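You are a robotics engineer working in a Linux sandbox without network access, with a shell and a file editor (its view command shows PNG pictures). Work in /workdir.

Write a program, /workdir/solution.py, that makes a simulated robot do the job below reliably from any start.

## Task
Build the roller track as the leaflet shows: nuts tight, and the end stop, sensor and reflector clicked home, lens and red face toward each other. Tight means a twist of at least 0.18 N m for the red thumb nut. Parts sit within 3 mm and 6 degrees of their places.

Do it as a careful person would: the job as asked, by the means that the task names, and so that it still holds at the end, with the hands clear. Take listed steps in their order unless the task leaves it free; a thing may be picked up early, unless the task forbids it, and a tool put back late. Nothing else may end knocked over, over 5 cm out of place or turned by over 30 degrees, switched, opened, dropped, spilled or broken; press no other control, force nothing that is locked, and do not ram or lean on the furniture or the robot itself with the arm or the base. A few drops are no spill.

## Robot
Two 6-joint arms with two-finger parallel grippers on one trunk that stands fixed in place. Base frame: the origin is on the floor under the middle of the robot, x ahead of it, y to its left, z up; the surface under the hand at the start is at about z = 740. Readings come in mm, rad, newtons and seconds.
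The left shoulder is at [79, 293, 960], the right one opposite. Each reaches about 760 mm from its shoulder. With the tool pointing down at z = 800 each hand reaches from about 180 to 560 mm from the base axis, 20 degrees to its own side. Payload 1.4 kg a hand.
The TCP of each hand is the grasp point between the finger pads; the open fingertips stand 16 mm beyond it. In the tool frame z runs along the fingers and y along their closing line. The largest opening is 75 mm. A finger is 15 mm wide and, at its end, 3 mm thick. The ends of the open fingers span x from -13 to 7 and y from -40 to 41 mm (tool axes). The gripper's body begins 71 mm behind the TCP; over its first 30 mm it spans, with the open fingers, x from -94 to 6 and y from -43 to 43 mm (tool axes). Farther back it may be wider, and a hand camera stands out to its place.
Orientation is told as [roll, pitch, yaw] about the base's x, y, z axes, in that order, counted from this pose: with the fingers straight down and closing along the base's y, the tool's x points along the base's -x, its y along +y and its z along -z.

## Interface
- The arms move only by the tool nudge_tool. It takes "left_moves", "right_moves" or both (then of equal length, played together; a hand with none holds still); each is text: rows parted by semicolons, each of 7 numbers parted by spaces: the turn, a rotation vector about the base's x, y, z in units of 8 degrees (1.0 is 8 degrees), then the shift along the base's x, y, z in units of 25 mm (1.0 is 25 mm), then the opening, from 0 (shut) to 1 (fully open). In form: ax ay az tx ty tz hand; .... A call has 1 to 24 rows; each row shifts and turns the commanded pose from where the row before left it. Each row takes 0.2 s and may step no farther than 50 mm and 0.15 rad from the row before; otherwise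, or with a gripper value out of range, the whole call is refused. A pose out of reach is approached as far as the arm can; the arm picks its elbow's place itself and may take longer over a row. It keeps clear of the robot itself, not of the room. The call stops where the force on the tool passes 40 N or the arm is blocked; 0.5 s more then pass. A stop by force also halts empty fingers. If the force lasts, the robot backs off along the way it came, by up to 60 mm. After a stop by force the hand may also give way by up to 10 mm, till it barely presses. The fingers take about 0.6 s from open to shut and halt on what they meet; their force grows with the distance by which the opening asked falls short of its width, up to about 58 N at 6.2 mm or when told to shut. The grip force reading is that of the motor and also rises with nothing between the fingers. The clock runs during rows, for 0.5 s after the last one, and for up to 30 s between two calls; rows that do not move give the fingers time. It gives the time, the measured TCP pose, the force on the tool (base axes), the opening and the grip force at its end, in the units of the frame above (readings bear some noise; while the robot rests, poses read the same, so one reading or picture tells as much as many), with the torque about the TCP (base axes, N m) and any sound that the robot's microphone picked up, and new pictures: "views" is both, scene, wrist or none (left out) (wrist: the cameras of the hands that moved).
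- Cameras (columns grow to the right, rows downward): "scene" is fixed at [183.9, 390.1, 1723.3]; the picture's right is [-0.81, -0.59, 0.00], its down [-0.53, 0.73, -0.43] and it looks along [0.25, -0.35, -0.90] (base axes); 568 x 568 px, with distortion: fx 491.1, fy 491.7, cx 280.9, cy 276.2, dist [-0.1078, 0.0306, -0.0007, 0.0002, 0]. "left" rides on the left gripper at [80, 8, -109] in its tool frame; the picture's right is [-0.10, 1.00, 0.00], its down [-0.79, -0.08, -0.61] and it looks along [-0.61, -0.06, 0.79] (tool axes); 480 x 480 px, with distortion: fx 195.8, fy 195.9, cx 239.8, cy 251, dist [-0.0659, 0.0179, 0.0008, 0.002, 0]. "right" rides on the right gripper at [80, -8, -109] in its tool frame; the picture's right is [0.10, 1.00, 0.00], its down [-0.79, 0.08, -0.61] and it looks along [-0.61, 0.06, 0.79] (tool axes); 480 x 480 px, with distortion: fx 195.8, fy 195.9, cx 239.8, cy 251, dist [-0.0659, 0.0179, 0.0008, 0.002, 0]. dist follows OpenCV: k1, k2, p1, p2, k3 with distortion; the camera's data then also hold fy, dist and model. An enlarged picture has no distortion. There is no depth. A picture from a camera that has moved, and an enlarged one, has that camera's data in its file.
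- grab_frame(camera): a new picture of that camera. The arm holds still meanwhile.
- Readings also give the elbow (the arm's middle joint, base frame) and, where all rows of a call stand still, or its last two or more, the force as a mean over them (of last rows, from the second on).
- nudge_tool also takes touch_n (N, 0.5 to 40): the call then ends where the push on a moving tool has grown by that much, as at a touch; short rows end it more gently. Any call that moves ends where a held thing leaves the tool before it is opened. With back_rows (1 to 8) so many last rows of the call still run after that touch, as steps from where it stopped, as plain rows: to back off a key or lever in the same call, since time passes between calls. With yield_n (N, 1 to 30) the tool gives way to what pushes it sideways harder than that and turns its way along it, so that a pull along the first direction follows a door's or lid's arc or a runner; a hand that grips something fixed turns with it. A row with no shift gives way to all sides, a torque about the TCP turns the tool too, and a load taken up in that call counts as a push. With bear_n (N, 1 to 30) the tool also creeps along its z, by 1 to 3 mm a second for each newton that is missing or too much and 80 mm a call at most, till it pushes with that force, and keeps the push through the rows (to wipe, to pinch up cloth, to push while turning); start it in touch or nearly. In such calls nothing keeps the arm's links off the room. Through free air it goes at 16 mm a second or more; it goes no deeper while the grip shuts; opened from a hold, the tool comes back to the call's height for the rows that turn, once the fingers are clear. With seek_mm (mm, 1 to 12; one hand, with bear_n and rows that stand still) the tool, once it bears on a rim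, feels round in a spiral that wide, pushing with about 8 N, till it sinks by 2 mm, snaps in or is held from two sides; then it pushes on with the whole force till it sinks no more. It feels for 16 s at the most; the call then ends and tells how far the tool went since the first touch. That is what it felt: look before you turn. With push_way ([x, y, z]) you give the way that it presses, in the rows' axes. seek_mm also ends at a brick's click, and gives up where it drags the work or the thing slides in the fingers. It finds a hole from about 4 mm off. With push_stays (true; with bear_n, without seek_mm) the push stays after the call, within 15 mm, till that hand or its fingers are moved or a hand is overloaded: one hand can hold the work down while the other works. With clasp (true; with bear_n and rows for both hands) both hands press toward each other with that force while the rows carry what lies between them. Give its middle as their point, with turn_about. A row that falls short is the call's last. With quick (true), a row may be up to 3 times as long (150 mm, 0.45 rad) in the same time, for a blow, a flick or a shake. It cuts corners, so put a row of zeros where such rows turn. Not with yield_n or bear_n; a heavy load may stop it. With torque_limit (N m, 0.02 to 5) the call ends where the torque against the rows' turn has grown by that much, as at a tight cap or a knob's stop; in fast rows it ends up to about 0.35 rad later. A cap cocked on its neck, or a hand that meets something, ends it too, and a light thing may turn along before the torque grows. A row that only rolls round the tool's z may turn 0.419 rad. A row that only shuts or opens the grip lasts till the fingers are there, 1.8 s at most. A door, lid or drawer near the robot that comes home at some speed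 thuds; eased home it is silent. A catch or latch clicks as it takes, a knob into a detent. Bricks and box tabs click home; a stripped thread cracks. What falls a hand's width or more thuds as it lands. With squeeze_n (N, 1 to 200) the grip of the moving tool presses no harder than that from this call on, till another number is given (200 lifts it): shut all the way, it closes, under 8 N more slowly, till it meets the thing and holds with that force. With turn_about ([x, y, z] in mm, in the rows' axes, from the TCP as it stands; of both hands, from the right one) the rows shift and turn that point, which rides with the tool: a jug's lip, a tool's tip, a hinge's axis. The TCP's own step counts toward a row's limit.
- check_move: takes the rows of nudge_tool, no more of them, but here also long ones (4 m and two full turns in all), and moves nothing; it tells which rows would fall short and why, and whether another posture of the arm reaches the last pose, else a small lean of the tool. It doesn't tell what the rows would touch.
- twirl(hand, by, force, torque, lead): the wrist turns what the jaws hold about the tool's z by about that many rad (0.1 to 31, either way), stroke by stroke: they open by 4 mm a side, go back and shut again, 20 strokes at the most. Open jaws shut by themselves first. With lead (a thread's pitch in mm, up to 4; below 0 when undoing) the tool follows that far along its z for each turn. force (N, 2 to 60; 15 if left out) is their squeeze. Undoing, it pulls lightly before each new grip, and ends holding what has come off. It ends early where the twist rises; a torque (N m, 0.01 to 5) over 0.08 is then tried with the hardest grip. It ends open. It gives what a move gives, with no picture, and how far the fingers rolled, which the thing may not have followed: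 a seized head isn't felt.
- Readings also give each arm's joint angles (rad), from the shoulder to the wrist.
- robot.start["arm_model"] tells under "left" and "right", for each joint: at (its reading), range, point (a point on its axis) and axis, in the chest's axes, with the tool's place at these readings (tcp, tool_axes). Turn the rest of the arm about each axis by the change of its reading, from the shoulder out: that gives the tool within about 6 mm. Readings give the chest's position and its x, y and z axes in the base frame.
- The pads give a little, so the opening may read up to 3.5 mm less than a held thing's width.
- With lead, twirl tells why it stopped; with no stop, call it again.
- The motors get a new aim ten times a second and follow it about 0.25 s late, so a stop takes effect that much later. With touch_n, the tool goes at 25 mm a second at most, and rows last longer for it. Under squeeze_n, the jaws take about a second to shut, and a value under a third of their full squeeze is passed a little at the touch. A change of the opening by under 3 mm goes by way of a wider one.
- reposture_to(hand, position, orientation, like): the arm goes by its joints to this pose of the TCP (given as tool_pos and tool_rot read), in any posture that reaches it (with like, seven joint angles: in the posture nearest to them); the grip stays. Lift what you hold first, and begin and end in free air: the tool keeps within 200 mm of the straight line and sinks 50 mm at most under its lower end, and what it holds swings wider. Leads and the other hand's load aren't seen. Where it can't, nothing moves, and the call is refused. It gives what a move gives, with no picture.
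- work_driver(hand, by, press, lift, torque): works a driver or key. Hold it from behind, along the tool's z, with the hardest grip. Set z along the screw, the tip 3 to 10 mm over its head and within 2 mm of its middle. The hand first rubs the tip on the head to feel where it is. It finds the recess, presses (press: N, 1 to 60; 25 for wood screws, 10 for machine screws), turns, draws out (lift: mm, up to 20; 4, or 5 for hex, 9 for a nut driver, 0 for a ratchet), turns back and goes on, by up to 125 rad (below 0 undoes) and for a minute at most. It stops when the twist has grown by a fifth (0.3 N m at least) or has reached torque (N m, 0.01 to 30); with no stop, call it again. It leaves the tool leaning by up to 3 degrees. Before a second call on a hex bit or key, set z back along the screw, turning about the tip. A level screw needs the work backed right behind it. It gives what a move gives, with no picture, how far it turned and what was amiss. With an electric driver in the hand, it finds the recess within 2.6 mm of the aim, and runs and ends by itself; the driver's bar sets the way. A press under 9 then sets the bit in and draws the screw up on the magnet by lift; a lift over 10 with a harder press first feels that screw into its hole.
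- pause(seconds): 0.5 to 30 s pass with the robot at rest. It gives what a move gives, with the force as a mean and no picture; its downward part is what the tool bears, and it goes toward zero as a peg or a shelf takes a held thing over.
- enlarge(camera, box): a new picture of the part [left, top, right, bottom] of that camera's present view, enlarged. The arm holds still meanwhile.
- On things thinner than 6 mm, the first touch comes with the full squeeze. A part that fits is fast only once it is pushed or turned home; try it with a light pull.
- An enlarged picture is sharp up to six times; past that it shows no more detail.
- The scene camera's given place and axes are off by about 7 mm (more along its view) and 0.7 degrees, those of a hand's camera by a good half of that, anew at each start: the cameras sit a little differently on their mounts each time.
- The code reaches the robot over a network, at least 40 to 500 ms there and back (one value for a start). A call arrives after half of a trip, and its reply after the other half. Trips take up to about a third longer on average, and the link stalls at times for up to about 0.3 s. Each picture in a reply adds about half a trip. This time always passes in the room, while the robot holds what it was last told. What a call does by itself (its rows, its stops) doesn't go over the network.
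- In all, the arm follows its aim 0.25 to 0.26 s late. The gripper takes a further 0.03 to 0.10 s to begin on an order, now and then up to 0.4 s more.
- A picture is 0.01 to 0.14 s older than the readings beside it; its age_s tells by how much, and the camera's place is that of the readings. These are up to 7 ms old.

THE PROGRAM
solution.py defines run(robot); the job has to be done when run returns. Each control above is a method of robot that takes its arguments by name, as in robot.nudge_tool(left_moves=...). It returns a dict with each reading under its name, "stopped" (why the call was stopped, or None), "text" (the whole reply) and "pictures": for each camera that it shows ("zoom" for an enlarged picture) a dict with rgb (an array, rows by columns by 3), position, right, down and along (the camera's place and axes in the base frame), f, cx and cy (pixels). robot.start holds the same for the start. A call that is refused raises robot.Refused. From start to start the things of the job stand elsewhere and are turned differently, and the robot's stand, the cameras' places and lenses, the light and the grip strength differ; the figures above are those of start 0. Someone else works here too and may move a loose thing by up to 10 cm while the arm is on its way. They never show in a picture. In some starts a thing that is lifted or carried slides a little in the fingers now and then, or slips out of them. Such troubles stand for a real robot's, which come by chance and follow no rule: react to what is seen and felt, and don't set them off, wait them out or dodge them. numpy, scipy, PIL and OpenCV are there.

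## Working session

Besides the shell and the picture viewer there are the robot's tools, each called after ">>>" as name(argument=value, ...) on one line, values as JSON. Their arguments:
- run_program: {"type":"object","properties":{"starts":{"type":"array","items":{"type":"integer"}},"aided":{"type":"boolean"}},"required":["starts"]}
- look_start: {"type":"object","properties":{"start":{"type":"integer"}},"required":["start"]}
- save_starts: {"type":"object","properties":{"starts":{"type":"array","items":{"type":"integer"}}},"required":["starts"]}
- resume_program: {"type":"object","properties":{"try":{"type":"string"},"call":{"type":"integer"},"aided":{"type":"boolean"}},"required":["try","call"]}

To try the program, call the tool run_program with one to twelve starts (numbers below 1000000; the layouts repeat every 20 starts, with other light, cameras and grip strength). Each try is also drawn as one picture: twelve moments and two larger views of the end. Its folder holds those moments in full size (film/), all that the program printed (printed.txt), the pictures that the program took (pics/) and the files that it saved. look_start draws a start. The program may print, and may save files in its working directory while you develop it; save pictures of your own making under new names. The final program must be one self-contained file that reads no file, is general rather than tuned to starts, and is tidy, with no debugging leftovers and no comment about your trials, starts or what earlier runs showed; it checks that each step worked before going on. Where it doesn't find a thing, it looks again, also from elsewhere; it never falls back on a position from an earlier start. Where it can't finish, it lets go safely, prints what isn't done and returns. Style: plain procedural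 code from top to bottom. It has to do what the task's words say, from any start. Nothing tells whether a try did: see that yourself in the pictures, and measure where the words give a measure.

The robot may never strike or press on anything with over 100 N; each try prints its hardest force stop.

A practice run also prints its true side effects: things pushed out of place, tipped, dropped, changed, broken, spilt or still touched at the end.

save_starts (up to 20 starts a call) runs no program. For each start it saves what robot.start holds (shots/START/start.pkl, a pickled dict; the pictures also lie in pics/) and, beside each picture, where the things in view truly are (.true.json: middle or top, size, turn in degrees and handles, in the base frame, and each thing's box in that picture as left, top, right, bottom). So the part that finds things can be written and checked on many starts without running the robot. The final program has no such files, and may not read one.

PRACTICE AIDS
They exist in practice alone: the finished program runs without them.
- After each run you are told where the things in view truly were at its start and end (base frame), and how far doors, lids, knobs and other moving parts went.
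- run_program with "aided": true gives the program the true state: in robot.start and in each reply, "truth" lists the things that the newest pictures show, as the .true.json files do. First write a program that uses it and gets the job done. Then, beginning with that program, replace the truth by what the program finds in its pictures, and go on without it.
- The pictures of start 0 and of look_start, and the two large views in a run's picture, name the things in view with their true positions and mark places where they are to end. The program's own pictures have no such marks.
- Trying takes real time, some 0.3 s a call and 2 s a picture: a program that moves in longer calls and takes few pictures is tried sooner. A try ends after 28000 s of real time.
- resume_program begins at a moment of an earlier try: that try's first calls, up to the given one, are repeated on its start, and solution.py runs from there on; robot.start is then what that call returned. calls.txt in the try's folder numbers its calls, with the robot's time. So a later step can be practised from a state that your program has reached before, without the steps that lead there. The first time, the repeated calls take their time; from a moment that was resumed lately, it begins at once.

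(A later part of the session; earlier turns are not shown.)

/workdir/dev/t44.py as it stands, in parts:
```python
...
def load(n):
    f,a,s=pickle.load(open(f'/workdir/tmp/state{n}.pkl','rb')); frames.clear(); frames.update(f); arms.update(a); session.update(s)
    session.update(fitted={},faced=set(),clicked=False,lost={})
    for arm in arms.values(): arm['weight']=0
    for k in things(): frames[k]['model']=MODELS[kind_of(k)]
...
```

```bash
cd /workdir && sed -n 1783,1845p runs/035_start61/log.txt | cut -c1-330
```

```text
 836 1263.4 CHECKPOINT nut 2 on resume at 835
 836 1263.4 tighten nut 2 right 137.8500299532696 -87.1499700467304
 837 1268.3   arrive l free move [-165.  348.   16.] off [-0.83  0.5  -2.24] dq [-6  2  7 -5 -8 -7] F [ 2.4  0.7 -0.7]
 838 1273.7   arrive r free move [ -0.  -3. -22.] off [14.11  7.12 -0.84] dq [ -1  -8  18 -78  -2   0] F [-10.   -5.1  -1.9]
 839 1274.5 CALL reposture_to {'hand': 'right', 'position': [523.829029795925, -43.74234753043514, 847.5354614280575], 'like': [0.4946866520726702, 1.1238875875143766, 0.0, 0.6145879721905573, 1.3928497248587641, 1.3020304487480217, -1.9852846038680687], 'orientation': [-0.12008920146520663, -0.24124193499168745, 2.4959325913129
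 840 1274.5   fit plate ov383 share 0.88 sup 0.74 n 163 surprise 8.5 slack 4
 840 1274.5   fit rail 1 ov383 share 0.98 sup 0.82 n 53 surprise 2.0 slack 0
 840 1274.5   fit rail 2 ov383 share 0.91 sup 0.90 n 11 surprise 1.8 slack 0
 840 1274.5   fit strip 1 ov383 share 0.96 sup 0.96 n 57 surprise 2.1 slack 0
 840 1274.5   fit strip 2 ov383 share 0.70 sup 0.74 n 10 surprise 3.2 slack 0
 840 1274.5   fit nut 2 ov383 share 0.86 sup 0.78 n 29 surprise 0.1 slack 0
 841 1276.8   arrive r free move [-12.  -5. -20.] off [39.98 19.79 19.57] dq [  -1  -54   43 -196    0   18] F [-13.   -5.8  -3.2]
 842 1278.1 CALL reposture_to {'hand': 'right', 'position': [523.9985281327324, -34.444853325594714, 827.3472717222614], 'like': [0.5103272716338044, 1.2445786962740848, 0.0, 0.45497012356256467, 1.455337938164168, 1.3020304487480217, -1.9699151744355734], 'orientation': [-0.09404949004897878, -0.25248985545273395, 2.49039050511
 843 1279.8 CALL nudge_tool {'right_moves': 7} -> stopped in row 6 (right hand): the force on the tool passed its limit at 40 N (the readings are from after the stop); the commanded pose is now the measured one | stops so far: 2, the hardest at 40 N / stopped in row 6 (right hand): the force on the tool passed its limit at 40 N 
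 843 1279.8 TROUBLE the arm did not get there: stopped in row 6 (right hand): the force on the tool passed its limit at 40 N (the readings are from after the stop); the commanded pose is now the measured one 
 844 1280.8 CALL nudge_tool {'right_moves': 2} -> None | stops so far: 2, the hardest at 40 N ['stops so far']
 844 1280.8   arrive r push move [0. 0. 0.] off [-0.24 -0.04  0.11] dq [  0  19 -40  27   0   0] F [9.4 5.6 0.2]
 845 1282.8 CALL nudge_tool {'right_moves': 7} -> None | stops so far: 2, the hardest at 40 N ['stops so far']
 845 1282.8   arrive r free move [-9. -5. 30.] off [-3.96 -1.89  8.65] dq [  0 -23   9  19  -1   0] F [ 0.8  1.1 -1.5]
 846 1283.6 CALL reposture_to {'hand': 'right', 'position': [565.1787629093064, -18.384350879250373, 882.5080248537633], 'like': [0.5004413096755079, 1.1102693708446234, 0.0, 0.5420852044312406, 1.2600206422237632, 1.3053850456855713, -1.9813258300050653], 'orientation': [-0.3189079757030353, -0.1440373583432759, 2.5357007519053
 846 1283.6 tighten nut 2 right 135.432268174743 -82.067731825257
 847 1286.0 CALL nudge_tool {'right_moves': 9} -> None | stops so far: 2, the hardest at 40 N ['stops so far']
 847 1286.0   arrive r free move [-41. -21. -23.] off [23.51 13.39  2.37] dq [   0  -20   34 -132   -4    1] F [-11.8  -5.5  -3. ]
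 848 1286.8 CALL reposture_to {'hand': 'right', 'position': [521.1851709342035, -37.18790268234339, 847.9385195888619], 'like': [0.5107308737410959, 1.163640241972805, 0.0, 0.5340003313384716, 1.4342433014581795, 1.3053850456855713, -1.9278291992244911], 'orientation': [-0.10405115014119781, -0.24479753151023598, 2.4526672108498
 849 1286.8   fit plate ov384 share 0.90 sup 0.82 n 156 surprise 10.3 slack 0
 849 1286.8   fit rail 1 ov384 share 0.98 sup 0.92 n 49 surprise 2.2 slack 0
 849 1286.8   fit rail 2 ov384 share 0.77 sup 0.47 n 26 surprise 4.0 slack 0
 849 1286.8   fit strip 1 ov384 share 0.98 sup 0.91 n 43 surprise 0.9 slack 0
 849 1286.8   fit strip 2 ov384 share 0.65 sup 0.48 n 17 surprise 3.4 slack 0
 849 1286.8   fit nut 2 ov384 share 0.88 sup 0.77 n 26 surprise 1.6 slack 0
 850 1289.1 CALL nudge_tool {'right_moves': 8} -> stopped in row 7 (right hand): the force on the tool passed its limit at 40 N (the readings are from after the stop); the commanded pose is now the measured one | stops so far: 3, the hardest at 40 N / stopped in row 7 (right hand): the force on the tool passed its limit at 40 N 
 850 1289.1 TROUBLE the arm did not get there: stopped in row 7 (right hand): the force on the tool passed its limit at 40 N (the readings are from after the stop); the commanded pose is now the measured one 
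 851 1290.3 CALL nudge_tool {'right_moves': 2} -> None | stops so far: 3, the hardest at 40 N ['stops so far']
 851 1290.3   arrive r push move [0. 0. 0.] off [ 5.68  2.98 14.2 ] dq [  0 -25   0 -12   0   0] F [-7.8 -4.7 -1.8]
 852 1292.2 CALL nudge_tool {'right_moves': 7} -> None | stops so far: 3, the hardest at 40 N ['stops so far']
 852 1292.2   arrive r free move [-4. -2. 30.] off [ 9.38  5.11 19.06] dq [  0   3 -70  13   0   1] F [5.1 2.9 0. ]
 853 1293.1 CALL reposture_to {'hand': 'right', 'position': [564.6698557859868, -16.160054162504625, 885.2497136650942], 'like': [0.506885593553622, 1.1090206500625097, 0.0, 0.5345656185698694, 1.2557070282967429, 1.3097300400459573, -1.9317936255915644], 'orientation': [-0.3220793565326472, -0.1502381478518755, 2.49509244218990
 853 1293.1 tighten nut 2 right 132.9295804970203 -77.07041950297969
 854 1295.5 CALL nudge_tool {'right_moves': 9} -> None | stops so far: 3, the hardest at 40 N ['stops so far']
 854 1295.5   arrive r free move [-38. -20. -14.] off [32.18 18.02  0.98] dq [   1   -5   15 -162   -4    3] F [-4.5 -1.8 -2.5]
 855 1296.2 CALL reposture_to {'hand': 'right', 'position': [523.1400385167769, -37.28971068204256, 848.7560588063159], 'like': [0.506885593553622, 1.1778556700180807, 0.0, 0.5028218561473812, 1.4403122049386081, 1.2956894079495413, -1.880362131435938], 'orientation': [-0.10598495694183141, -0.2551661349169698, 2.403708102370996
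 856 1296.2   fit plate ov385 share 0.92 sup 0.84 n 158 surprise 4.8 slack 0
 856 1296.2   fit rail 1 ov385 share 1.00 sup 1.00 n 42 surprise 1.3 slack 0
 856 1296.2   fit rail 2 ov385 share 0.82 sup 0.80 n 17 surprise 0.4 slack 0
 856 1296.2   fit strip 1 ov385 share 0.98 sup 0.97 n 42 surprise 1.0 slack 0
 856 1296.2   fit strip 2 ov385 share 0.68 sup 0.61 n 22 surprise 4.1 slack 0
 856 1296.2   fit nut 2 ov385 share 0.86 sup 0.74 n 21 surprise 0.7 slack 0
 857 1298.8 CALL nudge_tool {'right_moves': 8} -> None | stops so far: 3, the hardest at 40 N ['stops so far']
 857 1298.8   arrive r free move [-26. -15. -20.] off [33.17 18.41 10.9 ] dq [   1  -80  128 -225   -2  -13] F [-33.  -14.8  -3.7]
 858 1299.7 CALL reposture_to {'hand': 'right', 'position': [532.7086495252094, -41.16804682265733, 828.1208643251317], 'like': [0.49666706285086576, 1.2697350345394565, 0.0, 0.40169178581246284, 1.4575563981700468, 1.3113852116962648, -1.8926662641959007], 'orientation': [-0.0960343886950672, -0.24167603547982242, 2.40264835416
 859 1301.7 CALL nudge_tool {'right_moves': 7} -> None | stops so far: 4, the hardest at 40 N ['stops so far']
 859 1301.7   arrive r free move [-36. -20.   2.] off [35.19 19.13 12.08] dq [   0  -36   38 -179   -3   -2] F [-30.6 -14.4  -8.3]
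 860 1302.3 CALL reposture_to {'hand': 'right', 'position': [532.0564606589154, -38.14199246240413, 837.9739691431809], 'like': [0.5034301511310363, 1.208246029725129, 0.0, 0.4867746717155449, 1.4087794861444214, 1.3139761242369272, -1.8746973212921292], 'orientation': [-0.11537410176276874, -0.23298950673924845, 2.3965242295303
 861 1304.3 CALL nudge_tool {'right_moves': 7} -> None | stops so far: 5, the hardest at 40 N ['stops so far']
 861 1304.3   arrive r free move [-36. -19.   1.] off [31.67 17.3   7.78] dq [   0  -27   34 -161   -2  -18] F [13.6  7.5 -2.2]
 862 1305.1 CALL reposture_to {'hand': 'right', 'position': [532.2402877658316, -37.50823161675938, 837.5710052230279], 'like': [0.5042189469140363, 1.2044045360332571, 0.0, 0.49629499997611726, 1.4021395729532191, 1.3145237409756025, -1.8850622023471817], 'orientation': [-0.11855986466916746, -0.2309524890943384, 2.408042799350
 863 1306.5 CALL nudge_tool {'right_moves': 2, 'squeeze_n': 52} -> None | stops so far: 5, the hardest at 40 N ['stops so far']
 863 1306.5 TROUBLE the fingers missed the nut 2 
 864 1307.5 CALL nudge_tool {'right_moves': 2} -> None | stops so far: 5, the hardest at 40 N ['stops so far']
 864 1307.5   arrive r push move [0. 0. 0.] off [ 0.09  0.05 -0.18] dq [ 0  0  1 -1  0  0] F [-4.  -2.5 -3. ]
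 865 1309.4 CALL nudge_tool {'right_moves': 8} -> stopped in row 7 (right hand): the force on the tool passed its limit at 40 N (the readings are from after the stop); the commanded pose is now the measured one | stops so far: 6, the hardest at 40 N / stopped in row 7 (right hand): the force on the tool passed its limit at 40 N 
 865 1309.4 TROUBLE the arm did not get there: stopped in row 7 (right hand): the force on the tool passed its limit at 40 N (the readings are from after the stop); the commanded pose is now the measured one 
 866 1310.4 CALL nudge_tool {'right_moves': 2} -> None | stops so far: 6, the hardest at 40 N ['stops so far']
```

```bash
cd /workdir && sed -n 1215,1245p runs/035_start67/log.txt | cut -c1-330; echo; sed -n 2358,2392p runs/035_start67/log.txt | cut -c1-330
```

```text
 582  926.5 CHECKPOINT orange 1 fitted resume at 581
 582  926.5 take right strip 1 {'pitch': 10, 'width': 16, 'opening': 25, 'loose': 28, 'final': True, 'cost': 3.29} [628.62, -475.47, 738.93] 1.41
 584  945.2   arrive l free move [-125.  610.  135.] off [0.66 0.97 2.36] dq [ -2 -14   5 -10   0   1] F [ 3.2  0.8 -0.4]
 586  953.4   arrive r free move [ 240. -104. -135.] off [-11.85   2.92 -13.21] dq [ 1  8 25 20  3 -8] F [-2.9 -0.3 -1.8]
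 587  954.6 CALL reposture_to {'hand': 'right', 'position': [644.58289957229, -421.92269133084693, 810.6271753131986], 'like': [-0.25211296867833055, 1.2951109215728467, 0.0, 0.46805676431084786, 1.0538432592376508, 1.663564389528411, 1.3984038503206855], 'orientation': [0.30694902057937234, -0.1416762957943838, -1.6876683173498
 588  954.6   fit strip 1 ov336 share 0.98 sup 0.61 n 42 surprise 8.8 slack 0
 589  956.3 CALL nudge_tool {'right_moves': 5} -> None | stops so far: 1, the hardest at 40 N ['stops so far']
 589  956.3   arrive r free move [34. -8.  1.] off [11.65 -2.37  7.94] dq [  0  -7  -5 -39  -3   3] F [ 9.8 -2.3 -0.1]
 590  957.1 CALL reposture_to {'hand': 'right', 'position': [651.7710232911708, -424.17084805282957, 787.7189543854643], 'like': [-0.25794775181954954, 1.2847822381098868, 0.0, 0.5926208426222676, 0.903618930759074, 1.6452546106034562, 1.4037224153585504], 'orientation': [0.3459380335253073, -0.12765433736622178, -1.697579841810
 591  957.1   fit strip 1 ov337 share 0.96 sup 0.63 n 118 surprise 11.5 slack 0
 592  958.2 CALL nudge_tool {'right_moves': 2} -> None | stops so far: 1, the hardest at 40 N ['stops so far']
 592  958.2   arrive r free move [ 2. -1.  0.] off [-0.8   0.45  0.6 ] dq [ 0 -2  0  5 -1  1] F [-7.2  1.2 -0.4]
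 593  959.6 CALL nudge_tool {'right_moves': 4} -> None | stops so far: 1, the hardest at 40 N ['stops so far']
 593  959.6   arrive r free move [  4.  -1. -13.] off [ 3.5  -0.38  6.34] dq [  0 -18  15 -16  -3  -1] F [-12.3   2.9   1.1]
 594  960.4 CALL reposture_to {'hand': 'right', 'position': [653.3285896650314, -424.6922665932832, 769.7556748680244], 'like': [-0.25794775181954954, 1.355641703528855, 0.0, 0.517002312280197, 0.9188092093820517, 1.6451441483618652, 1.3873185622670534], 'orientation': [0.3335192209161888, -0.13156617131823456, -1.68059954239131
 595  961.5 CALL nudge_tool {'right_moves': 3} -> None | stops so far: 1, the hardest at 40 N ['stops so far']
 595  961.5   arrive r free move [-3.  0. -6.] off [ 4.87 -0.78 -2.16] dq [  0   9  -4 -24  -3  -2] F [10.2 -3.4  3.2]
 596  962.5 CALL nudge_tool {'right_moves': 2} -> None | stops so far: 1, the hardest at 40 N ['stops so far']
 596  962.5   arrive r free move [-5.  1.  2.] off [ 1.96 -0.04  7.46] dq [  0 -13  -1   3  -3   0] F [-10.7   3.    1.1]
 597  963.7 CALL nudge_tool {'right_moves': 3} -> None | stops so far: 1, the hardest at 40 N ['stops so far']
 597  963.7   arrive r free move [-2.  0. -7.] off [ 0.44  0.36 -2.56] dq [  0  16 -22   9  -3   0] F [ 9.3 -2.8  4.2]
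 597  963.7 miss strip 1 [0.83, -0.31, 2.42, -0.0, 0.0, -0.0]
 598  964.9 CALL nudge_tool {'right_moves': 2, 'squeeze_n': 200} -> None | stops so far: 1, the hardest at 40 N ['stops so far']
 598  964.9 width strip 1 15.0
 599  966.9 CALL nudge_tool {'right_moves': 7} -> stopped in row 7 (right hand): the force on the tool passed its limit at 40 N (the readings are from after the stop); the commanded pose is now the measured one | stops so far: 2, the hardest at 40 N / stopped in row 7 (right hand): the force on the tool passed its limit at 40 N 
 599  966.9 TROUBLE the arm did not get there: stopped in row 7 (right hand): the force on the tool passed its limit at 40 N (the readings are from after the stop); the commanded pose is now the measured one 
 600  967.9 CALL nudge_tool {'right_moves': 2} -> None | stops so far: 2, the hardest at 40 N ['stops so far']
 600  967.9   arrive r push move [0. 0. 0.] off [-0.38  0.08 -2.67] dq [ 0  6 -2 -1  0  0] F [11.3 -2.3 -2.4]
 601  969.9 CALL nudge_tool {'right_moves': 7} -> None | stops so far: 2, the hardest at 40 N ['stops so far']
 601  969.9   arrive r free move [-5.  1. 30.] off [ 0.88 -0.55  2.41] dq [  0 -10  11  -8   3   1] F [ 6.8 -0.9 -1.1]
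 602  970.7 CALL reposture_to {'hand': 'right', 'position': [629.5270505918602, -419.1281940254049, 808.144713402341], 'like': [-0.2587571831323156, 1.2346832529800549, 0.0, 0.5886238933649626, 1.0388391672372286, 1.646747263105976, 1.3936317601394095], 'orientation': [0.26358946091525004, -0.12069664028755223, -1.67909472368807

1090 1813.9 tighten nut 2 right 136.37418999438006 -68.62581000561994
1091 1818.9 CALL nudge_tool {'left_moves': 20} -> None | stops so far: 7, the hardest at 40 N ['stops so far']
1091 1818.9   arrive l free move [-141.  297.   23.] off [ 0.05 -0.78  0.81] dq [ 0  2 -5  7 -5 -1] F [ 0.8 -0.1 -1.2]
1092 1824.3 CALL nudge_tool {'right_moves': 24} -> None | stops so far: 7, the hardest at 40 N ['stops so far']
1092 1824.3   arrive r free move [  0.  -4. -25.] off [11.82  7.32  2.13] dq [  1 -21  35 -78   6   2] F [-9.5 -5.7 -2.3]
1093 1825.1 CALL reposture_to {'hand': 'right', 'position': [505.7994383477951, -0.2632654301133037, 847.7542492795344], 'like': [0.5746334295742521, 1.168601260232301, 0.0, 0.5272698373319958, 1.388494531615519, 1.2639589204268566, -1.7903826434663066], 'orientation': [-0.1269832639202393, -0.2857229314893672, 2.392157185653195
1094 1825.1   fit plate ov493 share 0.98 sup 0.91 n 86 surprise 7.7 slack 0
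1094 1825.1   fit rail 1 ov493 share 0.87 sup 0.62 n 77 surprise 10.4 slack 0
1094 1825.1   fit rail 2 ov493 share 0.25 sup 0.34 n 20 surprise 3.8 slack 0
1094 1825.1   fit strip 2 ov493 share 0.97 sup 0.69 n 118 surprise 2.2 slack 0
1094 1825.1   fit strip 1 ov493 share 0.76 sup 0.85 n 41 surprise 8.0 slack 0
1094 1825.1   fit nut 2 ov493 share 0.88 sup 0.84 n 33 surprise 14.2 slack 0
1095 1827.6 CALL nudge_tool {'right_moves': 5} -> stopped in row 5 (right hand): the force on the tool passed its limit at 40 N (the readings are from after the stop); the commanded pose is now the measured one | stops so far: 8, the hardest at 40 N / stopped in row 5 (right hand): the force on the tool passed its limit at 40 N 
1095 1827.6 TROUBLE the arm did not get there: stopped in row 5 (right hand): the force on the tool passed its limit at 40 N (the readings are from after the stop); the commanded pose is now the measured one 
1096 1828.6 CALL nudge_tool {'right_moves': 2} -> None | stops so far: 8, the hardest at 40 N ['stops so far']
1096 1828.6   arrive r push move [0. 0. 0.] off [-2.29 -1.51  0.15] dq [  0   5 -14  20   0   1] F [9.2 4.8 0. ]
1097 1830.6 CALL nudge_tool {'right_moves': 7} -> None | stops so far: 8, the hardest at 40 N ['stops so far']
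1097 1830.6   arrive r free move [-8. -6. 30.] off [-3.8  -2.42  8.49] dq [  0 -19   1  24  -2   0] F [6.8 4.2 1.4]
1098 1831.4 CALL reposture_to {'hand': 'right', 'position': [534.1794304718937, 15.993236815178982, 893.5651775255733], 'like': [0.5762437727864936, 1.1008409482972121, 0.0, 0.5086714490680997, 1.2874420491921503, 1.2778690596658264, -1.7534473140372624], 'orientation': [-0.3016913319364909, -0.23362401178832082, 2.4016267516379
1098 1831.4 tighten nut 2 right 131.5782929170376 -63.42170708296239
1099 1833.7 CALL nudge_tool {'right_moves': 8} -> None | stops so far: 8, the hardest at 40 N ['stops so far']
1099 1833.7   arrive r free move [-29. -16. -41.] off [27.7  19.57  1.71] dq [   1    3   -6 -135   -2    3] F [-0.7 -0.5 -1.9]
1100 1834.5 CALL reposture_to {'hand': 'right', 'position': [498.0315143891003, 4.532968468045334, 847.657500263702], 'like': [0.5889625710619829, 1.193471754797644, 0.0, 0.4765813646939985, 1.4186639161670545, 1.2563104839819044, -1.6904977047337302], 'orientation': [-0.09382361332625755, -0.30508439130452536, 2.302280158972538
1101 1834.5   fit plate ov494 share 0.92 sup 0.57 n 89 surprise 1.0 slack 10
1101 1834.5   fit rail 1 ov494 share 0.83 sup 0.66 n 77 surprise 9.9 slack 0
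1101 1834.5   fit rail 2 ov494 share 0.62 sup 0.40 n 29 surprise 9.8 slack 0
1101 1834.5   fit strip 2 ov494 share 0.98 sup 0.97 n 64 surprise 2.2 slack 0
1101 1834.5   fit strip 1 ov494 share 0.77 sup 0.83 n 35 surprise 3.5 slack 0
1101 1834.5   fit nut 2 ov494 share 0.97 sup 0.92 n 31 surprise 1.8 slack 0
1102 1836.4 CALL nudge_tool {'right_moves': 9} -> stopped in row 4 (right hand): the force on the tool passed its limit at 40 N (the readings are from after the stop); the commanded pose is now the measured one | stops so far: 9, the hardest at 40 N / stopped in row 4 (right hand): the force on the tool passed its limit at 40 N 
1102 1836.4 TROUBLE the arm did not get there: stopped in row 4 (right hand): the force on the tool passed its limit at 40 N (the readings are from after the stop); the commanded pose is now the measured one 
1103 1837.3 CALL nudge_tool {'right_moves': 2} -> None | stops so far: 9, the hardest at 40 N ['stops so far']
1103 1837.3   arrive r push move [0. 0. 0.] off [1.21 0.87 1.51] dq [  0   9 -23  10   0   0] F [4.4 2.5 1.6]
1104 1839.3 CALL nudge_tool {'right_moves': 7} -> None | stops so far: 9, the hardest at 40 N ['stops so far']
1104 1839.3   arrive r free move [-8. -6. 30.] off [0.02 0.19 2.22] dq [ 0 -7  5 -2 -1  0] F [ 6.9  4.8 -1. ]
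```

```bash
cd /workdir && cat > dev/t90.py <<'E'
import sys, pickle, numpy as np
np.set_printoptions(precision=3, suppress=True, linewidth=220)
run, a, b = sys.argv[1], int(sys.argv[2]), int(sys.argv[3]); hand = sys.argv[4] if len(sys.argv) > 4 else 'right'
rec = pickle.load(open(f'runs/{run}/rec.pkl', 'rb')); arr = {r[0]: r for r in pickle.load(open(f'runs/{run}/arrive.pkl', 'rb')) if r[1] == hand}
for n, k, kw, r in rec:
    if a <= n <= b and hand + '_tool_pos' in r and k not in ('grab_frame', 'enlarge'):
        q = np.delete(r[hand + '_joint angles'], 2)
        print(n, k, 'q', q, 'pos', r[hand + '_tool_pos'], 'F', r[hand + '_wrist_force'], 'T', r[hand + '_wrist_torque'])
        if n in arr: print('      aim', arr[n][5], 'goal', arr[n][3], 'true', arr[n][4])
        print('      ', [l for l in r['text'].split('\n') if l.strip() and not l.startswith(('left_', 'right_', 'chest', 'time_s'))])
E
python dev/t90.py 035_start61 833 848
```

```text
833 nudge_tool q [ 0.508  0.956  1.007  0.819  1.541 -0.073] pos [520.9, -41.0, 833.4] F [2.3, 1.4, -0.3] T [-0.02, 0.1, 0.0]
      aim [ 0.508  0.953  1.008  0.819  1.539 -0.075] goal [ 0.484  0.948  1.021  0.907  1.553 -0.036] true [ 0.485  0.954  1.022  0.906  1.557 -0.034]
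       ["right joints allow a turn about the tool's z of: [2.094, -1.92]"]
834 nudge_tool q [ 0.51   0.956  1.007  0.819  1.541 -0.073] pos [520.8, -41.0, 833.4] F [1.9, -0.7, -0.2] T [0.02, 0.0, 0.04]
       ["right joints allow a turn about the tool's z of: [2.094, -1.92]"]
835 nudge_tool q [ 0.506  0.937  0.871  0.979  1.539 -0.075] pos [520.4, -42.6, 876.1] F [-1.3, -1.0, -2.0] T [0.0, -0.05, 0.02]
      aim [ 0.509  0.923  0.863  0.986  1.543 -0.073] goal [ 0.485  0.932  0.885  1.066  1.557 -0.034] true [ 0.485  0.938  0.886  1.064  1.556 -0.033]
       ["right joints allow a turn about the tool's z of: [2.094, -1.92]"]
837 nudge_tool q [ 0.506  0.937  0.869  0.979  1.539 -0.075] pos [520.3, -42.4, 876.9] F [-1.4, -0.9, -1.3] T [0.01, -0.05, -0.04]
       ["left joints allow a turn about the tool's z of: [1.92, -2.443]"]
838 nudge_tool q [ 0.499  1.101  0.648  1.323  1.307 -1.983] pos [534.2, -37.2, 852.1] F [-10.0, -5.1, -1.9] T [0.19, -0.31, 0.0]
      aim [ 0.494  1.124  0.617  1.391  1.304 -1.986] goal [ 0.481  1.109  0.638  1.488  1.326 -1.937] true [ 0.48   1.101  0.656  1.41   1.324 -1.937]
       ["right joints allow a turn about the tool's z of: [0.175, 0.0]"]
839 reposture_to q [ 0.497  1.115  0.618  1.312  1.307 -1.983] pos [541.0, -33.5, 854.0] F [-11.8, -5.5, -2.3] T [0.23, -0.45, -0.04]
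       []
841 nudge_tool q [ 0.504  1.182  0.503  1.248  1.307 -1.958] pos [567.0, -15.2, 855.8] F [-13.0, -5.8, -3.2] T [0.52, -0.94, -0.04]
      aim [ 0.51   1.245  0.455  1.455  1.302 -1.97 ] goal [ 0.482  1.237  0.474  1.523  1.325 -1.935] true [ 0.481  1.183  0.517  1.327  1.325 -1.917]
       ["right joints allow a turn about the tool's z of: [0.0, 0.0]"]
842 reposture_to q [ 0.504  1.218  0.534  1.208  1.312 -1.965] pos [567.1, -16.8, 828.4] F [8.7, 4.9, -0.8] T [0.02, -0.1, 0.0]
       ['stops so far: 1, the hardest at 40 N', 'stopped (right hand): the force on the tool passed its limit at 40 N (the readings are from after the stop); the commanded pose is now the measured one']
843 nudge_tool q [ 0.501  1.19   0.522  1.187  1.306 -1.981] pos [577.0, -11.9, 849.2] F [0.0, 0.2, -1.8] T [-0.01, -0.01, -0.01]
       ["right joints allow a turn about the tool's z of: [0.0, 0.0]", 'stops so far: 2, the hardest at 40 N', 'stopped in row 6 (right hand): the force on the tool passed its limit at 40 N (the readings are from after the stop); the commanded pose is now the measured one']
844 nudge_tool q [ 0.501  1.21   0.487  1.213  1.306 -1.981] pos [576.3, -12.3, 847.7] F [9.4, 5.6, 0.2] T [-0.03, -0.03, -0.02]
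      aim [ 0.501  1.19   0.522  1.188  1.306 -1.982] goal [ 0.481  1.195  0.533  1.27   1.323 -1.938] true [ 0.481  1.214  0.493  1.297  1.322 -1.938]
       ["right joints allow a turn about the tool's z of: [0.0, 0.0]", 'stops so far: 2, the hardest at 40 N']
845 nudge_tool q [ 0.499  1.103  0.539  1.272  1.306 -1.981] pos [563.9, -19.6, 886.7] F [0.8, 1.1, -1.5] T [0.02, 0.0, 0.04]
      aim [ 0.5    1.11   0.542  1.26   1.305 -1.981] goal [ 0.481  1.128  0.544  1.332  1.322 -1.938] true [ 0.481  1.105  0.553  1.351  1.322 -1.938]
       ["right joints allow a turn about the tool's z of: [0.0, 0.0]", 'stops so far: 2, the hardest at 40 N']
846 reposture_to q [ 0.503  1.115  0.538  1.262  1.306 -1.981] pos [564.6, -17.5, 880.8] F [8.4, 3.7, 1.3] T [-0.02, 0.06, 0.05]
       ['stops so far: 2, the hardest at 40 N']
847 nudge_tool q [ 0.508  1.131  0.579  1.292  1.302 -1.932] pos [546.7, -24.3, 857.4] F [-11.8, -5.5, -3.0] T [0.38, -0.64, 0.07]
      aim [ 0.511  1.164  0.534  1.434  1.305 -1.928] goal [ 0.482  1.152  0.554  1.508  1.322 -1.892] true [ 0.483  1.132  0.588  1.376  1.317 -1.89 ]
       ["right joints allow a turn about the tool's z of: [0.175, 0.0]", 'stops so far: 2, the hardest at 40 N']
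848 reposture_to q [ 0.506  1.148  0.552  1.278  1.302 -1.932] pos [553.2, -20.6, 856.8] F [-12.8, -6.6, -4.0] T [0.44, -0.8, 0.01]
       ['stops so far: 2, the hardest at 40 N']
```

```bash
cd /workdir && cat > dev/t91.py <<'E'
import sys, pickle, glob, numpy as np
np.set_printoptions(precision=3, suppress=True, linewidth=220)
rows = []
for p in sorted(glob.glob('runs/03[0-9]*/arrive.pkl')) + sorted(glob.glob('runs/02[5-9]*/arrive.pkl')):
    for n, hand, before, goal, true, aim, read, way, push in pickle.load(open(p, 'rb')):
        if not push: rows.append((p.split('/')[1], n, hand, aim, read - aim))
print(len(rows))
A = np.array([r[3] for r in rows]); D = np.array([r[4] for r in rows])
for lo, hi in ((0.3, .42), (.42, .46), (.46, .5), (.5, .55), (.55, .6), (.6, .7), (.7, .8), (.8, 1), (1, 3)):
    m = (A[:, 2] >= lo) & (A[:, 2] < hi)
    print(lo, hi, m.sum(), 'big dq4', (np.abs(D[m, 3]) > 0.035).sum(), 'rms', np.sqrt((D[m] ** 2).mean(0)))
from collections import Counter
big = np.abs(D[:, 3]) > 0.035
print(Counter((r[0], r[2]) for r, b in zip(rows, big) if b))
print(Counter((r[0], r[2]) for r, a in zip(rows, A) if a[2] < 0.62))
E
python dev/t91.py
```

```text
17200
0.3 0.42 29 big dq4 10 rms [0.003 0.048 0.044 0.06  0.008 0.009]
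0.42 0.46 25 big dq4 13 rms [0.003 0.036 0.042 0.099 0.006 0.006]
0.46 0.5 82 big dq4 14 rms [0.003 0.021 0.033 0.048 0.007 0.006]
0.5 0.55 112 big dq4 19 rms [0.003 0.023 0.031 0.046 0.006 0.006]
0.55 0.6 181 big dq4 16 rms [0.003 0.019 0.028 0.022 0.008 0.008]
0.6 0.7 435 big dq4 58 rms [0.004 0.021 0.034 0.026 0.01  0.008]
0.7 0.8 486 big dq4 24 rms [0.005 0.021 0.027 0.021 0.009 0.006]
0.8 1 2377 big dq4 143 rms [0.004 0.022 0.031 0.024 0.013 0.007]
1 3 13473 big dq4 150 rms [0.005 0.016 0.014 0.012 0.007 0.007]
Counter({('029_start0', 'left'): 135, ('031_start30', 'right'): 49, ('031_start21', 'left'): 40, ('031_start20', 'right'): 34, ('031_start21', 'right'): 18, ('029_start3', 'right'): 18, ('035_start67', 'right'): 16, ('028_start3', 'right'): 16, ('031_start22', 'left'): 15, ('035_start61', 'right'): 14, ('031_start36', 'right'): 12, ('032_start45', 'right'): 8, ('029_start0', 'right'): 7, ('035_start71', 'right'): 6, ('025_start3', 'right'): 6, ('031_start23', 'right'): 5, ('031_start31', 'left'): 4, ('034_start8', 'left'): 4, ('035_start70', 'right'): 4, ('031_start22', 'right'): 3, ('031_start23', 'left'): 3, ('032_start56', 'right'): 2, ('032_start57', 'left'): 2, ('034_start1', 'right'): 2, ('035_start61', 'left'): 2, ('035_start63', 'right'): 2, ('035_start68', 'right'): 2, ('035_start79', 'left'): 2, ('026_start3', 'right'): 2, ('027_start3', 'right'): 2, ('029_start7', 'left'): 2, ('031_start36', 'left'): 1, ('032_start44', 'left'): 1, ('032_start55', 'left'): 1, ('034_start0', 'right'): 1, ('035_start62', 'left'): 1, ('035_start67', 'left'): 1, ('035_start70', 'left'): 1, ('035_start75', 'left'): 1, ('029_start11', 'left'): 1, ('029_start5', 'left'): 1})
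Counter({('031_start23', 'right'): 82, ('035_start67', 'right'): 61, ('031_start36', 'right'): 31, ('035_start60', 'left'): 30, ('035_start62', 'left'): 27, ('032_start57', 'left'): 22, ('032_start55', 'left'): 18, ('031_start21', 'right'): 17, ('035_start61', 'right'): 16, ('035_start71', 'left'): 14, ('031_start20', 'right'): 13, ('035_start75', 'left'): 13, ('035_start70', 'right'): 12, ('031_start31', 'left'): 11, ('032_start45', 'right'): 11, ('032_start57', 'right'): 11, ('035_start63', 'right'): 10, ('031_start20', 'left'): 9, ('029_start0', 'right'): 9, ('031_start30', 'right'): 7, ('029_start0', 'left'): 7, ('032_start46', 'left'): 6, ('032_start54', 'right'): 6, ('035_start78', 'left'): 6, ('035_start78', 'right'): 6, ('032_start46', 'right'): 5, ('035_start62', 'right'): 5, ('032_start48', 'right'): 4, ('035_start68', 'left'): 4, ('028_start3', 'right'): 4, ('031_start38', 'left'): 3, ('032_start53', 'right'): 3, ('032_start53', 'left'): 3, ('034_start0', 'left'): 3, ('034_start12', 'left'): 3, ('031_start22', 'left'): 2, ('032_start49', 'right'): 2, ('034_start0', 'right'): 2, ('034_start1', 'right'): 2, ('034_start13', 'right'): 2, ('034_start15', 'right'): 2, ('034_start17', 'left'): 2, ('035_start68', 'right'): 2, ('031_start21', 'left'): 1, ('031_start22', 'right'): 1, ('032_start48', 'left'): 1, ('032_start55', 'right'): 1, ('034_start13', 'left'): 1, ('034_start17', 'right'): 1, ('034_start8', 'right'): 1, ('034_start9', 'left'): 1, ('034_start9', 'right'): 1, ('035_start60', 'right'): 1, ('035_start61', 'left'): 1, ('035_start75', 'right'): 1, ('029_start5', 'right'): 1})
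```

```bash
cd /workdir && cat >> dev/t91.py <<'E'
print()
for r, b in zip(rows, big):
    if b and r[0][:3] >= '032': print(r[0], r[1], r[2][0], r[3], r[4])
print('fine with small elbow')
for r, b in zip(rows, big):
    if not b and r[0][:3] >= '032' and r[3][2] < 0.62 and r[3][3] > 1.2: print(r[0], r[1], r[2][0], r[3], r[4])
E
python dev/t91.py | tail -n +13 | cut -c1-140 | awk 'NR<=80 || NR%3==0'
```

```text
032_start44 145 l [-0.113  0.781  1.651  0.084  1.161 -0.514] [-0.006 -0.005 -0.012  0.036 -0.002 -0.008]
032_start45 373 r [-0.053  1.265  0.745  1.074  2.08   1.414] [ 0.004 -0.002 -0.033  0.04   0.009  0.009]
032_start45 376 r [-0.053  1.265  0.745  1.069  2.073  1.414] [ 0.004 -0.003 -0.03   0.044  0.014  0.009]
032_start45 634 r [ 0.937  1.348  0.38   1.312  1.469 -0.399] [-0.007 -0.035 -0.069 -0.081 -0.014  0.   ]
032_start45 636 r [ 0.937  1.349  0.38   1.313  1.47  -0.377] [-0.004 -0.046 -0.051 -0.09  -0.005 -0.014]
032_start45 637 r [ 0.937  1.349  0.38   1.313  1.47  -0.374] [-0.004 -0.048 -0.047 -0.09  -0.006 -0.016]
032_start45 639 r [ 0.937  1.349  0.38   1.313  1.47  -0.377] [-0.004 -0.046 -0.049 -0.087 -0.006 -0.013]
032_start45 1073 r [ 0.892  1.018  0.957  1.411  1.763 -0.676] [-0.026 -0.137  0.208 -0.151 -0.056 -0.041]
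032_start45 1076 r [ 0.851  0.76   1.215  1.27   1.676 -0.735] [-0.026 -0.067  0.142 -0.108 -0.044 -0.027]
032_start55 696 l [ 0.512  1.146  0.527  1.48   1.315 -1.602] [-0.001 -0.032  0.055 -0.035 -0.003 -0.005]
032_start56 793 r [ 0.508  1.149  0.749  1.434  1.312 -1.963] [-0.006 -0.055 -0.026  0.062  0.011  0.007]
032_start56 795 r [ 0.508  1.149  0.775  1.415  1.312 -1.963] [-0.006 -0.069 -0.024  0.062  0.012  0.009]
032_start57 744 l [0.534 1.233 0.5   1.449 1.818 1.641] [-0.002 -0.034  0.061 -0.046  0.005 -0.009]
032_start57 746 l [0.534 1.233 0.586 1.449 1.815 1.61 ] [-0.002 -0.042  0.051 -0.066  0.004  0.011]
034_start0 101 r [-0.114  1.139  0.471  1.421  1.931  1.368] [ 0.    -0.046  0.059 -0.097 -0.005  0.003]
034_start1 134 r [0.076 1.069 0.571 1.363 1.675 1.05 ] [-0.004 -0.015  0.027 -0.074  0.006  0.008]
034_start1 138 r [0.072 1.027 0.495 1.395 1.677 1.056] [-0.    -0.007  0.003 -0.156  0.003  0.002]
034_start8 255 l [ 0.025  0.691  1.82   0.636  1.55  -0.143] [-0.005 -0.043 -0.004  0.056  0.008  0.004]
034_start8 257 l [ 0.025  0.687  1.829  0.649  1.534 -0.144] [-0.005 -0.04  -0.012  0.043  0.022  0.004]
034_start8 259 l [ 0.025  0.687  1.829  0.648  1.533 -0.144] [-0.005 -0.039 -0.012  0.043  0.022  0.005]
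034_start8 261 l [ 0.025  0.687  1.829  0.648  1.533 -0.144] [-0.005 -0.038 -0.013  0.043  0.022  0.004]
035_start61 139 l [-0.182  0.554  1.942 -0.093  1.65   0.057] [-0.002  0.004 -0.022  0.036 -0.012 -0.008]
035_start61 537 l [-0.035 -0.515  2.562  0.425  0.754 -0.83 ] [-0.017  0.004 -0.021  0.042  0.003 -0.013]
035_start61 838 r [ 0.494  1.124  0.617  1.391  1.304 -1.986] [ 0.004 -0.021  0.027 -0.067  0.004  0.004]
035_start61 841 r [ 0.51   1.245  0.455  1.455  1.302 -1.97 ] [-0.005 -0.065  0.051 -0.208  0.006  0.011]
035_start61 847 r [ 0.511  1.164  0.534  1.434  1.305 -1.928] [-0.004 -0.032  0.043 -0.141 -0.004 -0.005]
035_start61 854 r [ 0.507  1.178  0.503  1.44   1.296 -1.88 ] [-0.    -0.017  0.024 -0.17   0.002 -0.003]
035_start61 857 r [ 0.497  1.27   0.402  1.458  1.311 -1.893] [ 0.006 -0.093  0.138 -0.236 -0.008 -0.008]
035_start61 859 r [ 0.503  1.208  0.487  1.409  1.314 -1.875] [ 0.001 -0.038  0.047 -0.187 -0.01  -0.009]
035_start61 861 r [ 0.504  1.204  0.496  1.402  1.315 -1.885] [-0.    -0.029  0.043 -0.169 -0.009 -0.019]
035_start61 867 r [ 0.507  1.14   0.505  1.291  1.314 -1.892] [-0.002 -0.01  -0.008 -0.038  0.    -0.   ]
035_start61 869 r [ 0.496  1.167  0.526  1.386  1.291 -1.791] [ 0.002 -0.009  0.004 -0.127  0.005 -0.006]
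035_start61 872 r [ 0.513  1.247  0.443  1.413  1.307 -1.788] [-0.004 -0.049  0.037 -0.161  0.    -0.003]
035_start61 876 r [ 0.506  1.125  0.48   1.284  1.312 -1.792] [-0.001 -0.019  0.041 -0.054 -0.001 -0.002]
035_start61 878 r [ 0.497  1.176  0.505  1.415  1.291 -1.805] [ 0.003 -0.021  0.019 -0.151  0.004 -0.   ]
035_start61 887 r [ 0.504  1.167  0.523  1.378  1.289 -1.745] [ 0.    -0.034  0.022 -0.091  0.007 -0.001]
035_start61 896 r [-0.535  0.027  1.838  0.997  1.529 -0.231] [ 0.032  0.022 -0.063  0.053  0.034  0.014]
035_start62 104 l [ 0.613  1.193  0.481  1.113  1.142 -0.843] [-0.003  0.028 -0.052  0.039  0.015 -0.003]
035_start63 1187 r [0.602 1.354 0.38  1.231 1.82  0.565] [ 0.006 -0.064 -0.022 -0.05   0.009  0.005]
035_start63 1191 r [0.6   1.355 0.383 1.184 1.819 0.586] [ 0.007 -0.095  0.016 -0.045  0.009 -0.01 ]
035_start67 100 l [ 0.658  1.075  0.704  0.801  1.024 -0.786] [-0.005  0.052 -0.051  0.046  0.013  0.   ]
035_start67 695 r [-0.251  1.316  0.487  0.918  1.461 -1.738] [-0.006 -0.03   0.067 -0.037 -0.005 -0.006]
035_start67 763 r [-0.267  1.404  0.441  0.954  1.654  1.378] [-0.002 -0.061  0.076 -0.067 -0.006 -0.003]
035_start67 1092 r [ 0.575  1.169  0.527  1.388  1.264 -1.79 ] [ 0.003 -0.032  0.05  -0.066  0.01   0.005]
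035_start67 1099 r [ 0.589  1.193  0.477  1.419  1.256 -1.69 ] [-0.003 -0.007  0.008 -0.146  0.005 -0.003]
035_start67 1106 r [ 0.574  1.202  0.451  1.352  1.255 -1.373] [ 0.004 -0.008  0.028 -0.095  0.003 -0.003]
035_start67 1109 r [ 0.57   1.238  0.453  1.309  1.268 -1.389] [ 0.006 -0.006  0.071 -0.076 -0.008  0.009]
035_start67 1113 r [ 0.577  1.195  0.472  1.321  1.262 -1.381] [ 0.    -0.025  0.019 -0.06   0.    -0.   ]
035_start67 1115 r [ 0.571  1.178  0.45   1.354  1.27  -1.388] [ 0.002  0.012  0.014 -0.072 -0.006  0.002]
035_start67 1118 r [ 0.567  1.231  0.463  1.305  1.252 -1.376] [ 0.003 -0.048  0.026 -0.06   0.005  0.001]
035_start67 1120 r [ 0.567  1.231  0.566  1.305  1.252 -1.36 ] [ 0.004 -0.047 -0.016 -0.056  0.002 -0.011]
035_start67 1123 r [ 0.572  1.105  0.513  1.356  1.247 -1.36 ] [ 0.001  0.015 -0.01  -0.058  0.001 -0.002]
035_start67 1125 r [ 0.583  1.195  0.458  1.35   1.269 -1.389] [-0.005 -0.027  0.049 -0.069 -0.008  0.007]
035_start67 1133 r [ 0.585  1.199  0.442  1.353  1.254 -1.38 ] [-0.002 -0.087  0.087 -0.068  0.002  0.   ]
035_start67 1136 r [ 0.568  1.236  0.457  1.308  1.266 -1.38 ] [ 0.006 -0.05   0.028 -0.058 -0.006  0.   ]
035_start67 1138 r [ 0.568  1.236  0.564  1.308  1.273 -1.364] [ 0.008 -0.048 -0.042 -0.052 -0.013 -0.012]
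035_start67 1144 r [ 0.575  1.133  0.46   1.381  1.252 -1.358] [ 0.001 -0.012  0.013 -0.116 -0.001 -0.   ]
035_start68 1316 r [-0.023  1.135  1.085  0.495  1.569 -0.037] [-0.004 -0.047 -0.013  0.049 -0.005 -0.006]
035_start68 1317 r [-0.023  1.135  1.09   0.489  1.569 -0.037] [-0.004 -0.051 -0.011  0.048 -0.005 -0.006]
035_start70 584 r [0.05  0.75  1.311 0.196 1.585 0.009] [-0.002  0.026 -0.018  0.038  0.007  0.004]
035_start70 823 r [0.303 1.095 1.148 0.373 1.587 0.024] [ 0.005 -0.035 -0.026  0.047  0.004  0.005]
035_start70 824 r [0.303 1.095 1.168 0.352 1.604 0.004] [ 0.007 -0.046 -0.021  0.056 -0.001  0.024]
035_start70 826 r [0.306 1.088 1.2   0.323 1.614 0.008] [ 0.007 -0.048 -0.035  0.07   0.004  0.019]
035_start70 1214 l [ 0.202  0.212  2.182  0.435  0.685 -0.268] [-0.015 -0.004 -0.023  0.036  0.009 -0.016]
035_start71 1270 r [ 0.87   0.731  1.391  1.087  1.642 -0.799] [-0.02  -0.042  0.067 -0.057 -0.044  0.003]
035_start71 1271 r [ 0.87   0.731  1.391  1.087  1.642 -0.846] [-0.019 -0.042  0.067 -0.059 -0.039  0.026]
035_start71 1272 r [ 0.87   0.731  1.391  1.087  1.6   -0.82 ] [-0.015 -0.042  0.068 -0.057 -0.02   0.017]
035_start71 1273 r [ 0.87   0.731  1.391  1.087  1.632 -0.846] [-0.015 -0.042  0.066 -0.057 -0.039  0.025]
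035_start71 1288 r [ 0.803  0.546  1.621  0.901  1.524 -0.877] [-0.015 -0.007  0.048 -0.04  -0.03   0.017]
035_start71 1289 r [ 0.814  0.606  1.589  0.921  1.535 -0.902] [-0.021 -0.046  0.065 -0.052 -0.04   0.026]
035_start75 791 l [ 0.511  1.15   0.519  1.48   1.297 -1.602] [ 0.001 -0.036  0.067 -0.043 -0.001 -0.001]
035_start79 579 l [ 0.135  0.606  1.121  1.354  1.577 -1.562] [ 0.003 -0.029  0.04  -0.037  0.002  0.015]
035_start79 695 l [ 0.133  0.606  1.121  1.358  1.573 -1.566] [ 0.003 -0.027  0.036 -0.037 -0.     0.018]
fine with small elbow
032_start45 368 r [-0.048  1.231  0.59   1.242  2.066  1.41 ] [ 0.004 -0.006 -0.004  0.007  0.002  0.003]
032_start45 643 r [ 0.902  1.349  0.38   1.213  1.378 -0.41 ] [ 0.001 -0.063 -0.014 -0.012  0.001  0.006]
032_start46 564 l [0.526 1.179 0.618 1.471 1.789 1.992] [ 0.002 -0.02   0.011  0.    -0.005  0.006]
032_start46 565 l [0.526 1.179 0.618 1.452 1.8   1.992] [ 0.003 -0.015  0.007  0.01  -0.004  0.001]
032_start46 569 l [0.534 1.184 0.619 1.465 1.771 1.998] [-0.004 -0.027  0.03  -0.014  0.007 -0.004]
032_start46 571 l [0.534 1.184 0.614 1.472 1.792 1.998] [-0.002 -0.012  0.001  0.005 -0.005 -0.003]
032_start48 443 r [ 0.164  1.279  0.465  1.219  1.212 -1.564] [-0.002 -0.009 -0.011  0.015  0.004 -0.005]
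032_start54 477 r [-0.133  1.242  0.572  1.36   1.057 -1.556] [-0.004 -0.022  0.026 -0.005  0.002  0.002]
032_start55 626 l [0.532 1.194 0.585 1.45  1.826 1.985] [ 0.    -0.002 -0.011  0.009 -0.003  0.003]
032_start55 633 l [0.529 1.195 0.57  1.453 1.825 1.964] [-0.001 -0.005  0.023 -0.015 -0.005  0.004]
032_start55 640 l [0.528 1.183 0.584 1.455 1.827 1.989] [ 0.002  0.006  0.015 -0.011 -0.004 -0.001]
032_start55 657 l [0.531 1.183 0.612 1.43  1.812 1.992] [-0.002 -0.011  0.007 -0.006  0.003 -0.006]
032_start55 669 l [0.531 1.181 0.618 1.428 1.811 1.976] [-0.004 -0.02   0.037 -0.022  0.001  0.003]
032_start55 683 l [0.532 1.187 0.603 1.433 1.814 1.994] [-0.002 -0.013  0.021 -0.018  0.003 -0.009]
032_start57 672 l [0.53  1.161 0.555 1.473 1.823 1.634] [-0.002 -0.018  0.015 -0.006 -0.01  -0.001]
032_start57 677 l [0.536 1.233 0.467 1.487 1.837 1.641] [-0.002 -0.     0.013 -0.012 -0.007 -0.003]
032_start57 688 l [0.533 1.235 0.486 1.468 1.811 1.62 ] [-0.004 -0.002 -0.01   0.004  0.002  0.   ]
032_start57 702 l [0.534 1.241 0.482 1.465 1.822 1.645] [-0.003 -0.003 -0.012  0.001  0.005 -0.01 ]
032_start57 709 l [0.535 1.24  0.489 1.464 1.819 1.647] [-0.004 -0.013  0.017 -0.013  0.003 -0.007]
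032_start57 724 l [0.534 1.247 0.482 1.463 1.822 1.643] [-0.001  0.019 -0.05   0.027  0.005 -0.002]
032_start57 734 l [0.533 1.235 0.514 1.45  1.812 1.625] [-0.001 -0.008  0.011 -0.008  0.003 -0.003]
034_start0 60 l [ 0.745  1.068  0.505  1.427  1.55  -0.887] [-0.004 -0.021  0.045 -0.023 -0.002  0.006]
034_start12 95 l [0.744 1.082 0.539 1.365 1.547 0.752] [-0.002 -0.015  0.02  -0.012  0.006 -0.009]
034_start13 97 r [ 0.497  1.078  0.557  1.389  1.558 -0.509] [-0.004 -0.007  0.035 -0.019 -0.001  0.011]
034_start15 103 r [ 0.016  1.014  0.526  1.467  1.571 -1.381] [-0.003  0.026 -0.005 -0.004  0.    -0.005]
034_start9 177 r [-0.067  0.958  0.589  1.444  1.479 -0.482] [-0.    -0.006 -0.002  0.001 -0.002 -0.002]
035_start60 52 l [-0.088  1.251  0.605  1.331  1.027 -1.75 ] [ 0.003 -0.008  0.006 -0.006  0.008  0.008]
035_start60 444 r [-0.171  1.202  0.611  1.222  1.756  1.322] [-0.008  0.005 -0.018  0.013 -0.011 -0.003]
035_start60 592 l [0.536 1.208 0.558 1.497 1.804 1.927] [-0.002 -0.008  0.003 -0.007 -0.005 -0.002]
035_start60 603 l [0.535 1.206 0.561 1.481 1.79  1.929] [-0.004  0.    -0.016  0.006  0.005 -0.007]
035_start60 613 l [0.536 1.19  0.595 1.456 1.797 1.934] [-0.004 -0.012  0.001 -0.002  0.005 -0.011]
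035_start60 620 l [0.537 1.199 0.581 1.465 1.795 1.932] [-0.003  0.006 -0.033  0.023  0.004 -0.004]
035_start60 633 l [0.539 1.198 0.575 1.467 1.794 1.929] [-0.003 -0.007 -0.003  0.004  0.005 -0.01 ]
035_start60 640 l [0.537 1.197 0.581 1.457 1.796 1.932] [-0.002 -0.019  0.023 -0.016  0.003 -0.005]
035_start60 650 l [0.536 1.205 0.57  1.467 1.798 1.928] [-0.002 -0.008 -0.001  0.002  0.005 -0.009]
035_start61 81 l [-0.337  1.198  0.54   1.333  1.22  -1.489] [-0.007 -0.03   0.042 -0.02   0.006 -0.008]
035_start61 885 r [ 0.504  1.066  0.495  1.302  1.319 -1.799] [ 0.001 -0.003 -0.026 -0.033 -0.    -0.001]
035_start62 701 l [0.542 1.146 0.608 1.458 1.848 1.969] [-0.003 -0.018  0.017 -0.009 -0.006 -0.007]
035_start62 716 l [0.539 1.167 0.613 1.418 1.829 1.966] [-0.002  0.008 -0.018  0.013  0.004 -0.001]
035_start63 909 r [ 0.505  1.19   0.604  1.478  1.338 -1.877] [ 0.004  0.007 -0.026  0.013 -0.006  0.008]
035_start63 921 r [ 0.506  1.182  0.617  1.466  1.34  -1.874] [ 0.003  0.011 -0.038  0.019 -0.008  0.01 ]
035_start67 1140 r [ 0.568  1.236  0.587  1.221  1.273 -1.364] [ 0.007 -0.069 -0.04   0.003 -0.012 -0.003]
035_start70 428 r [-0.003  1.222  0.613  1.294  1.574  1.553] [-0.006 -0.017  0.012  0.006 -0.003 -0.005]
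035_start75 727 l [0.528 1.18  0.593 1.446 1.825 1.976] [-0.002 -0.005  0.002  0.001 -0.005  0.006]
035_start75 741 l [0.527 1.181 0.61  1.431 1.813 1.99 ] [-0.001 -0.003 -0.012  0.008  0.006  0.001]
035_start75 762 l [0.526 1.189 0.611 1.436 1.812 1.986] [-0.001 -0.014  0.019 -0.012  0.002 -0.005]
035_start75 769 l [0.526 1.185 0.604 1.43  1.814 1.987] [-0.001 -0.026  0.044 -0.03   0.003 -0.002]
```

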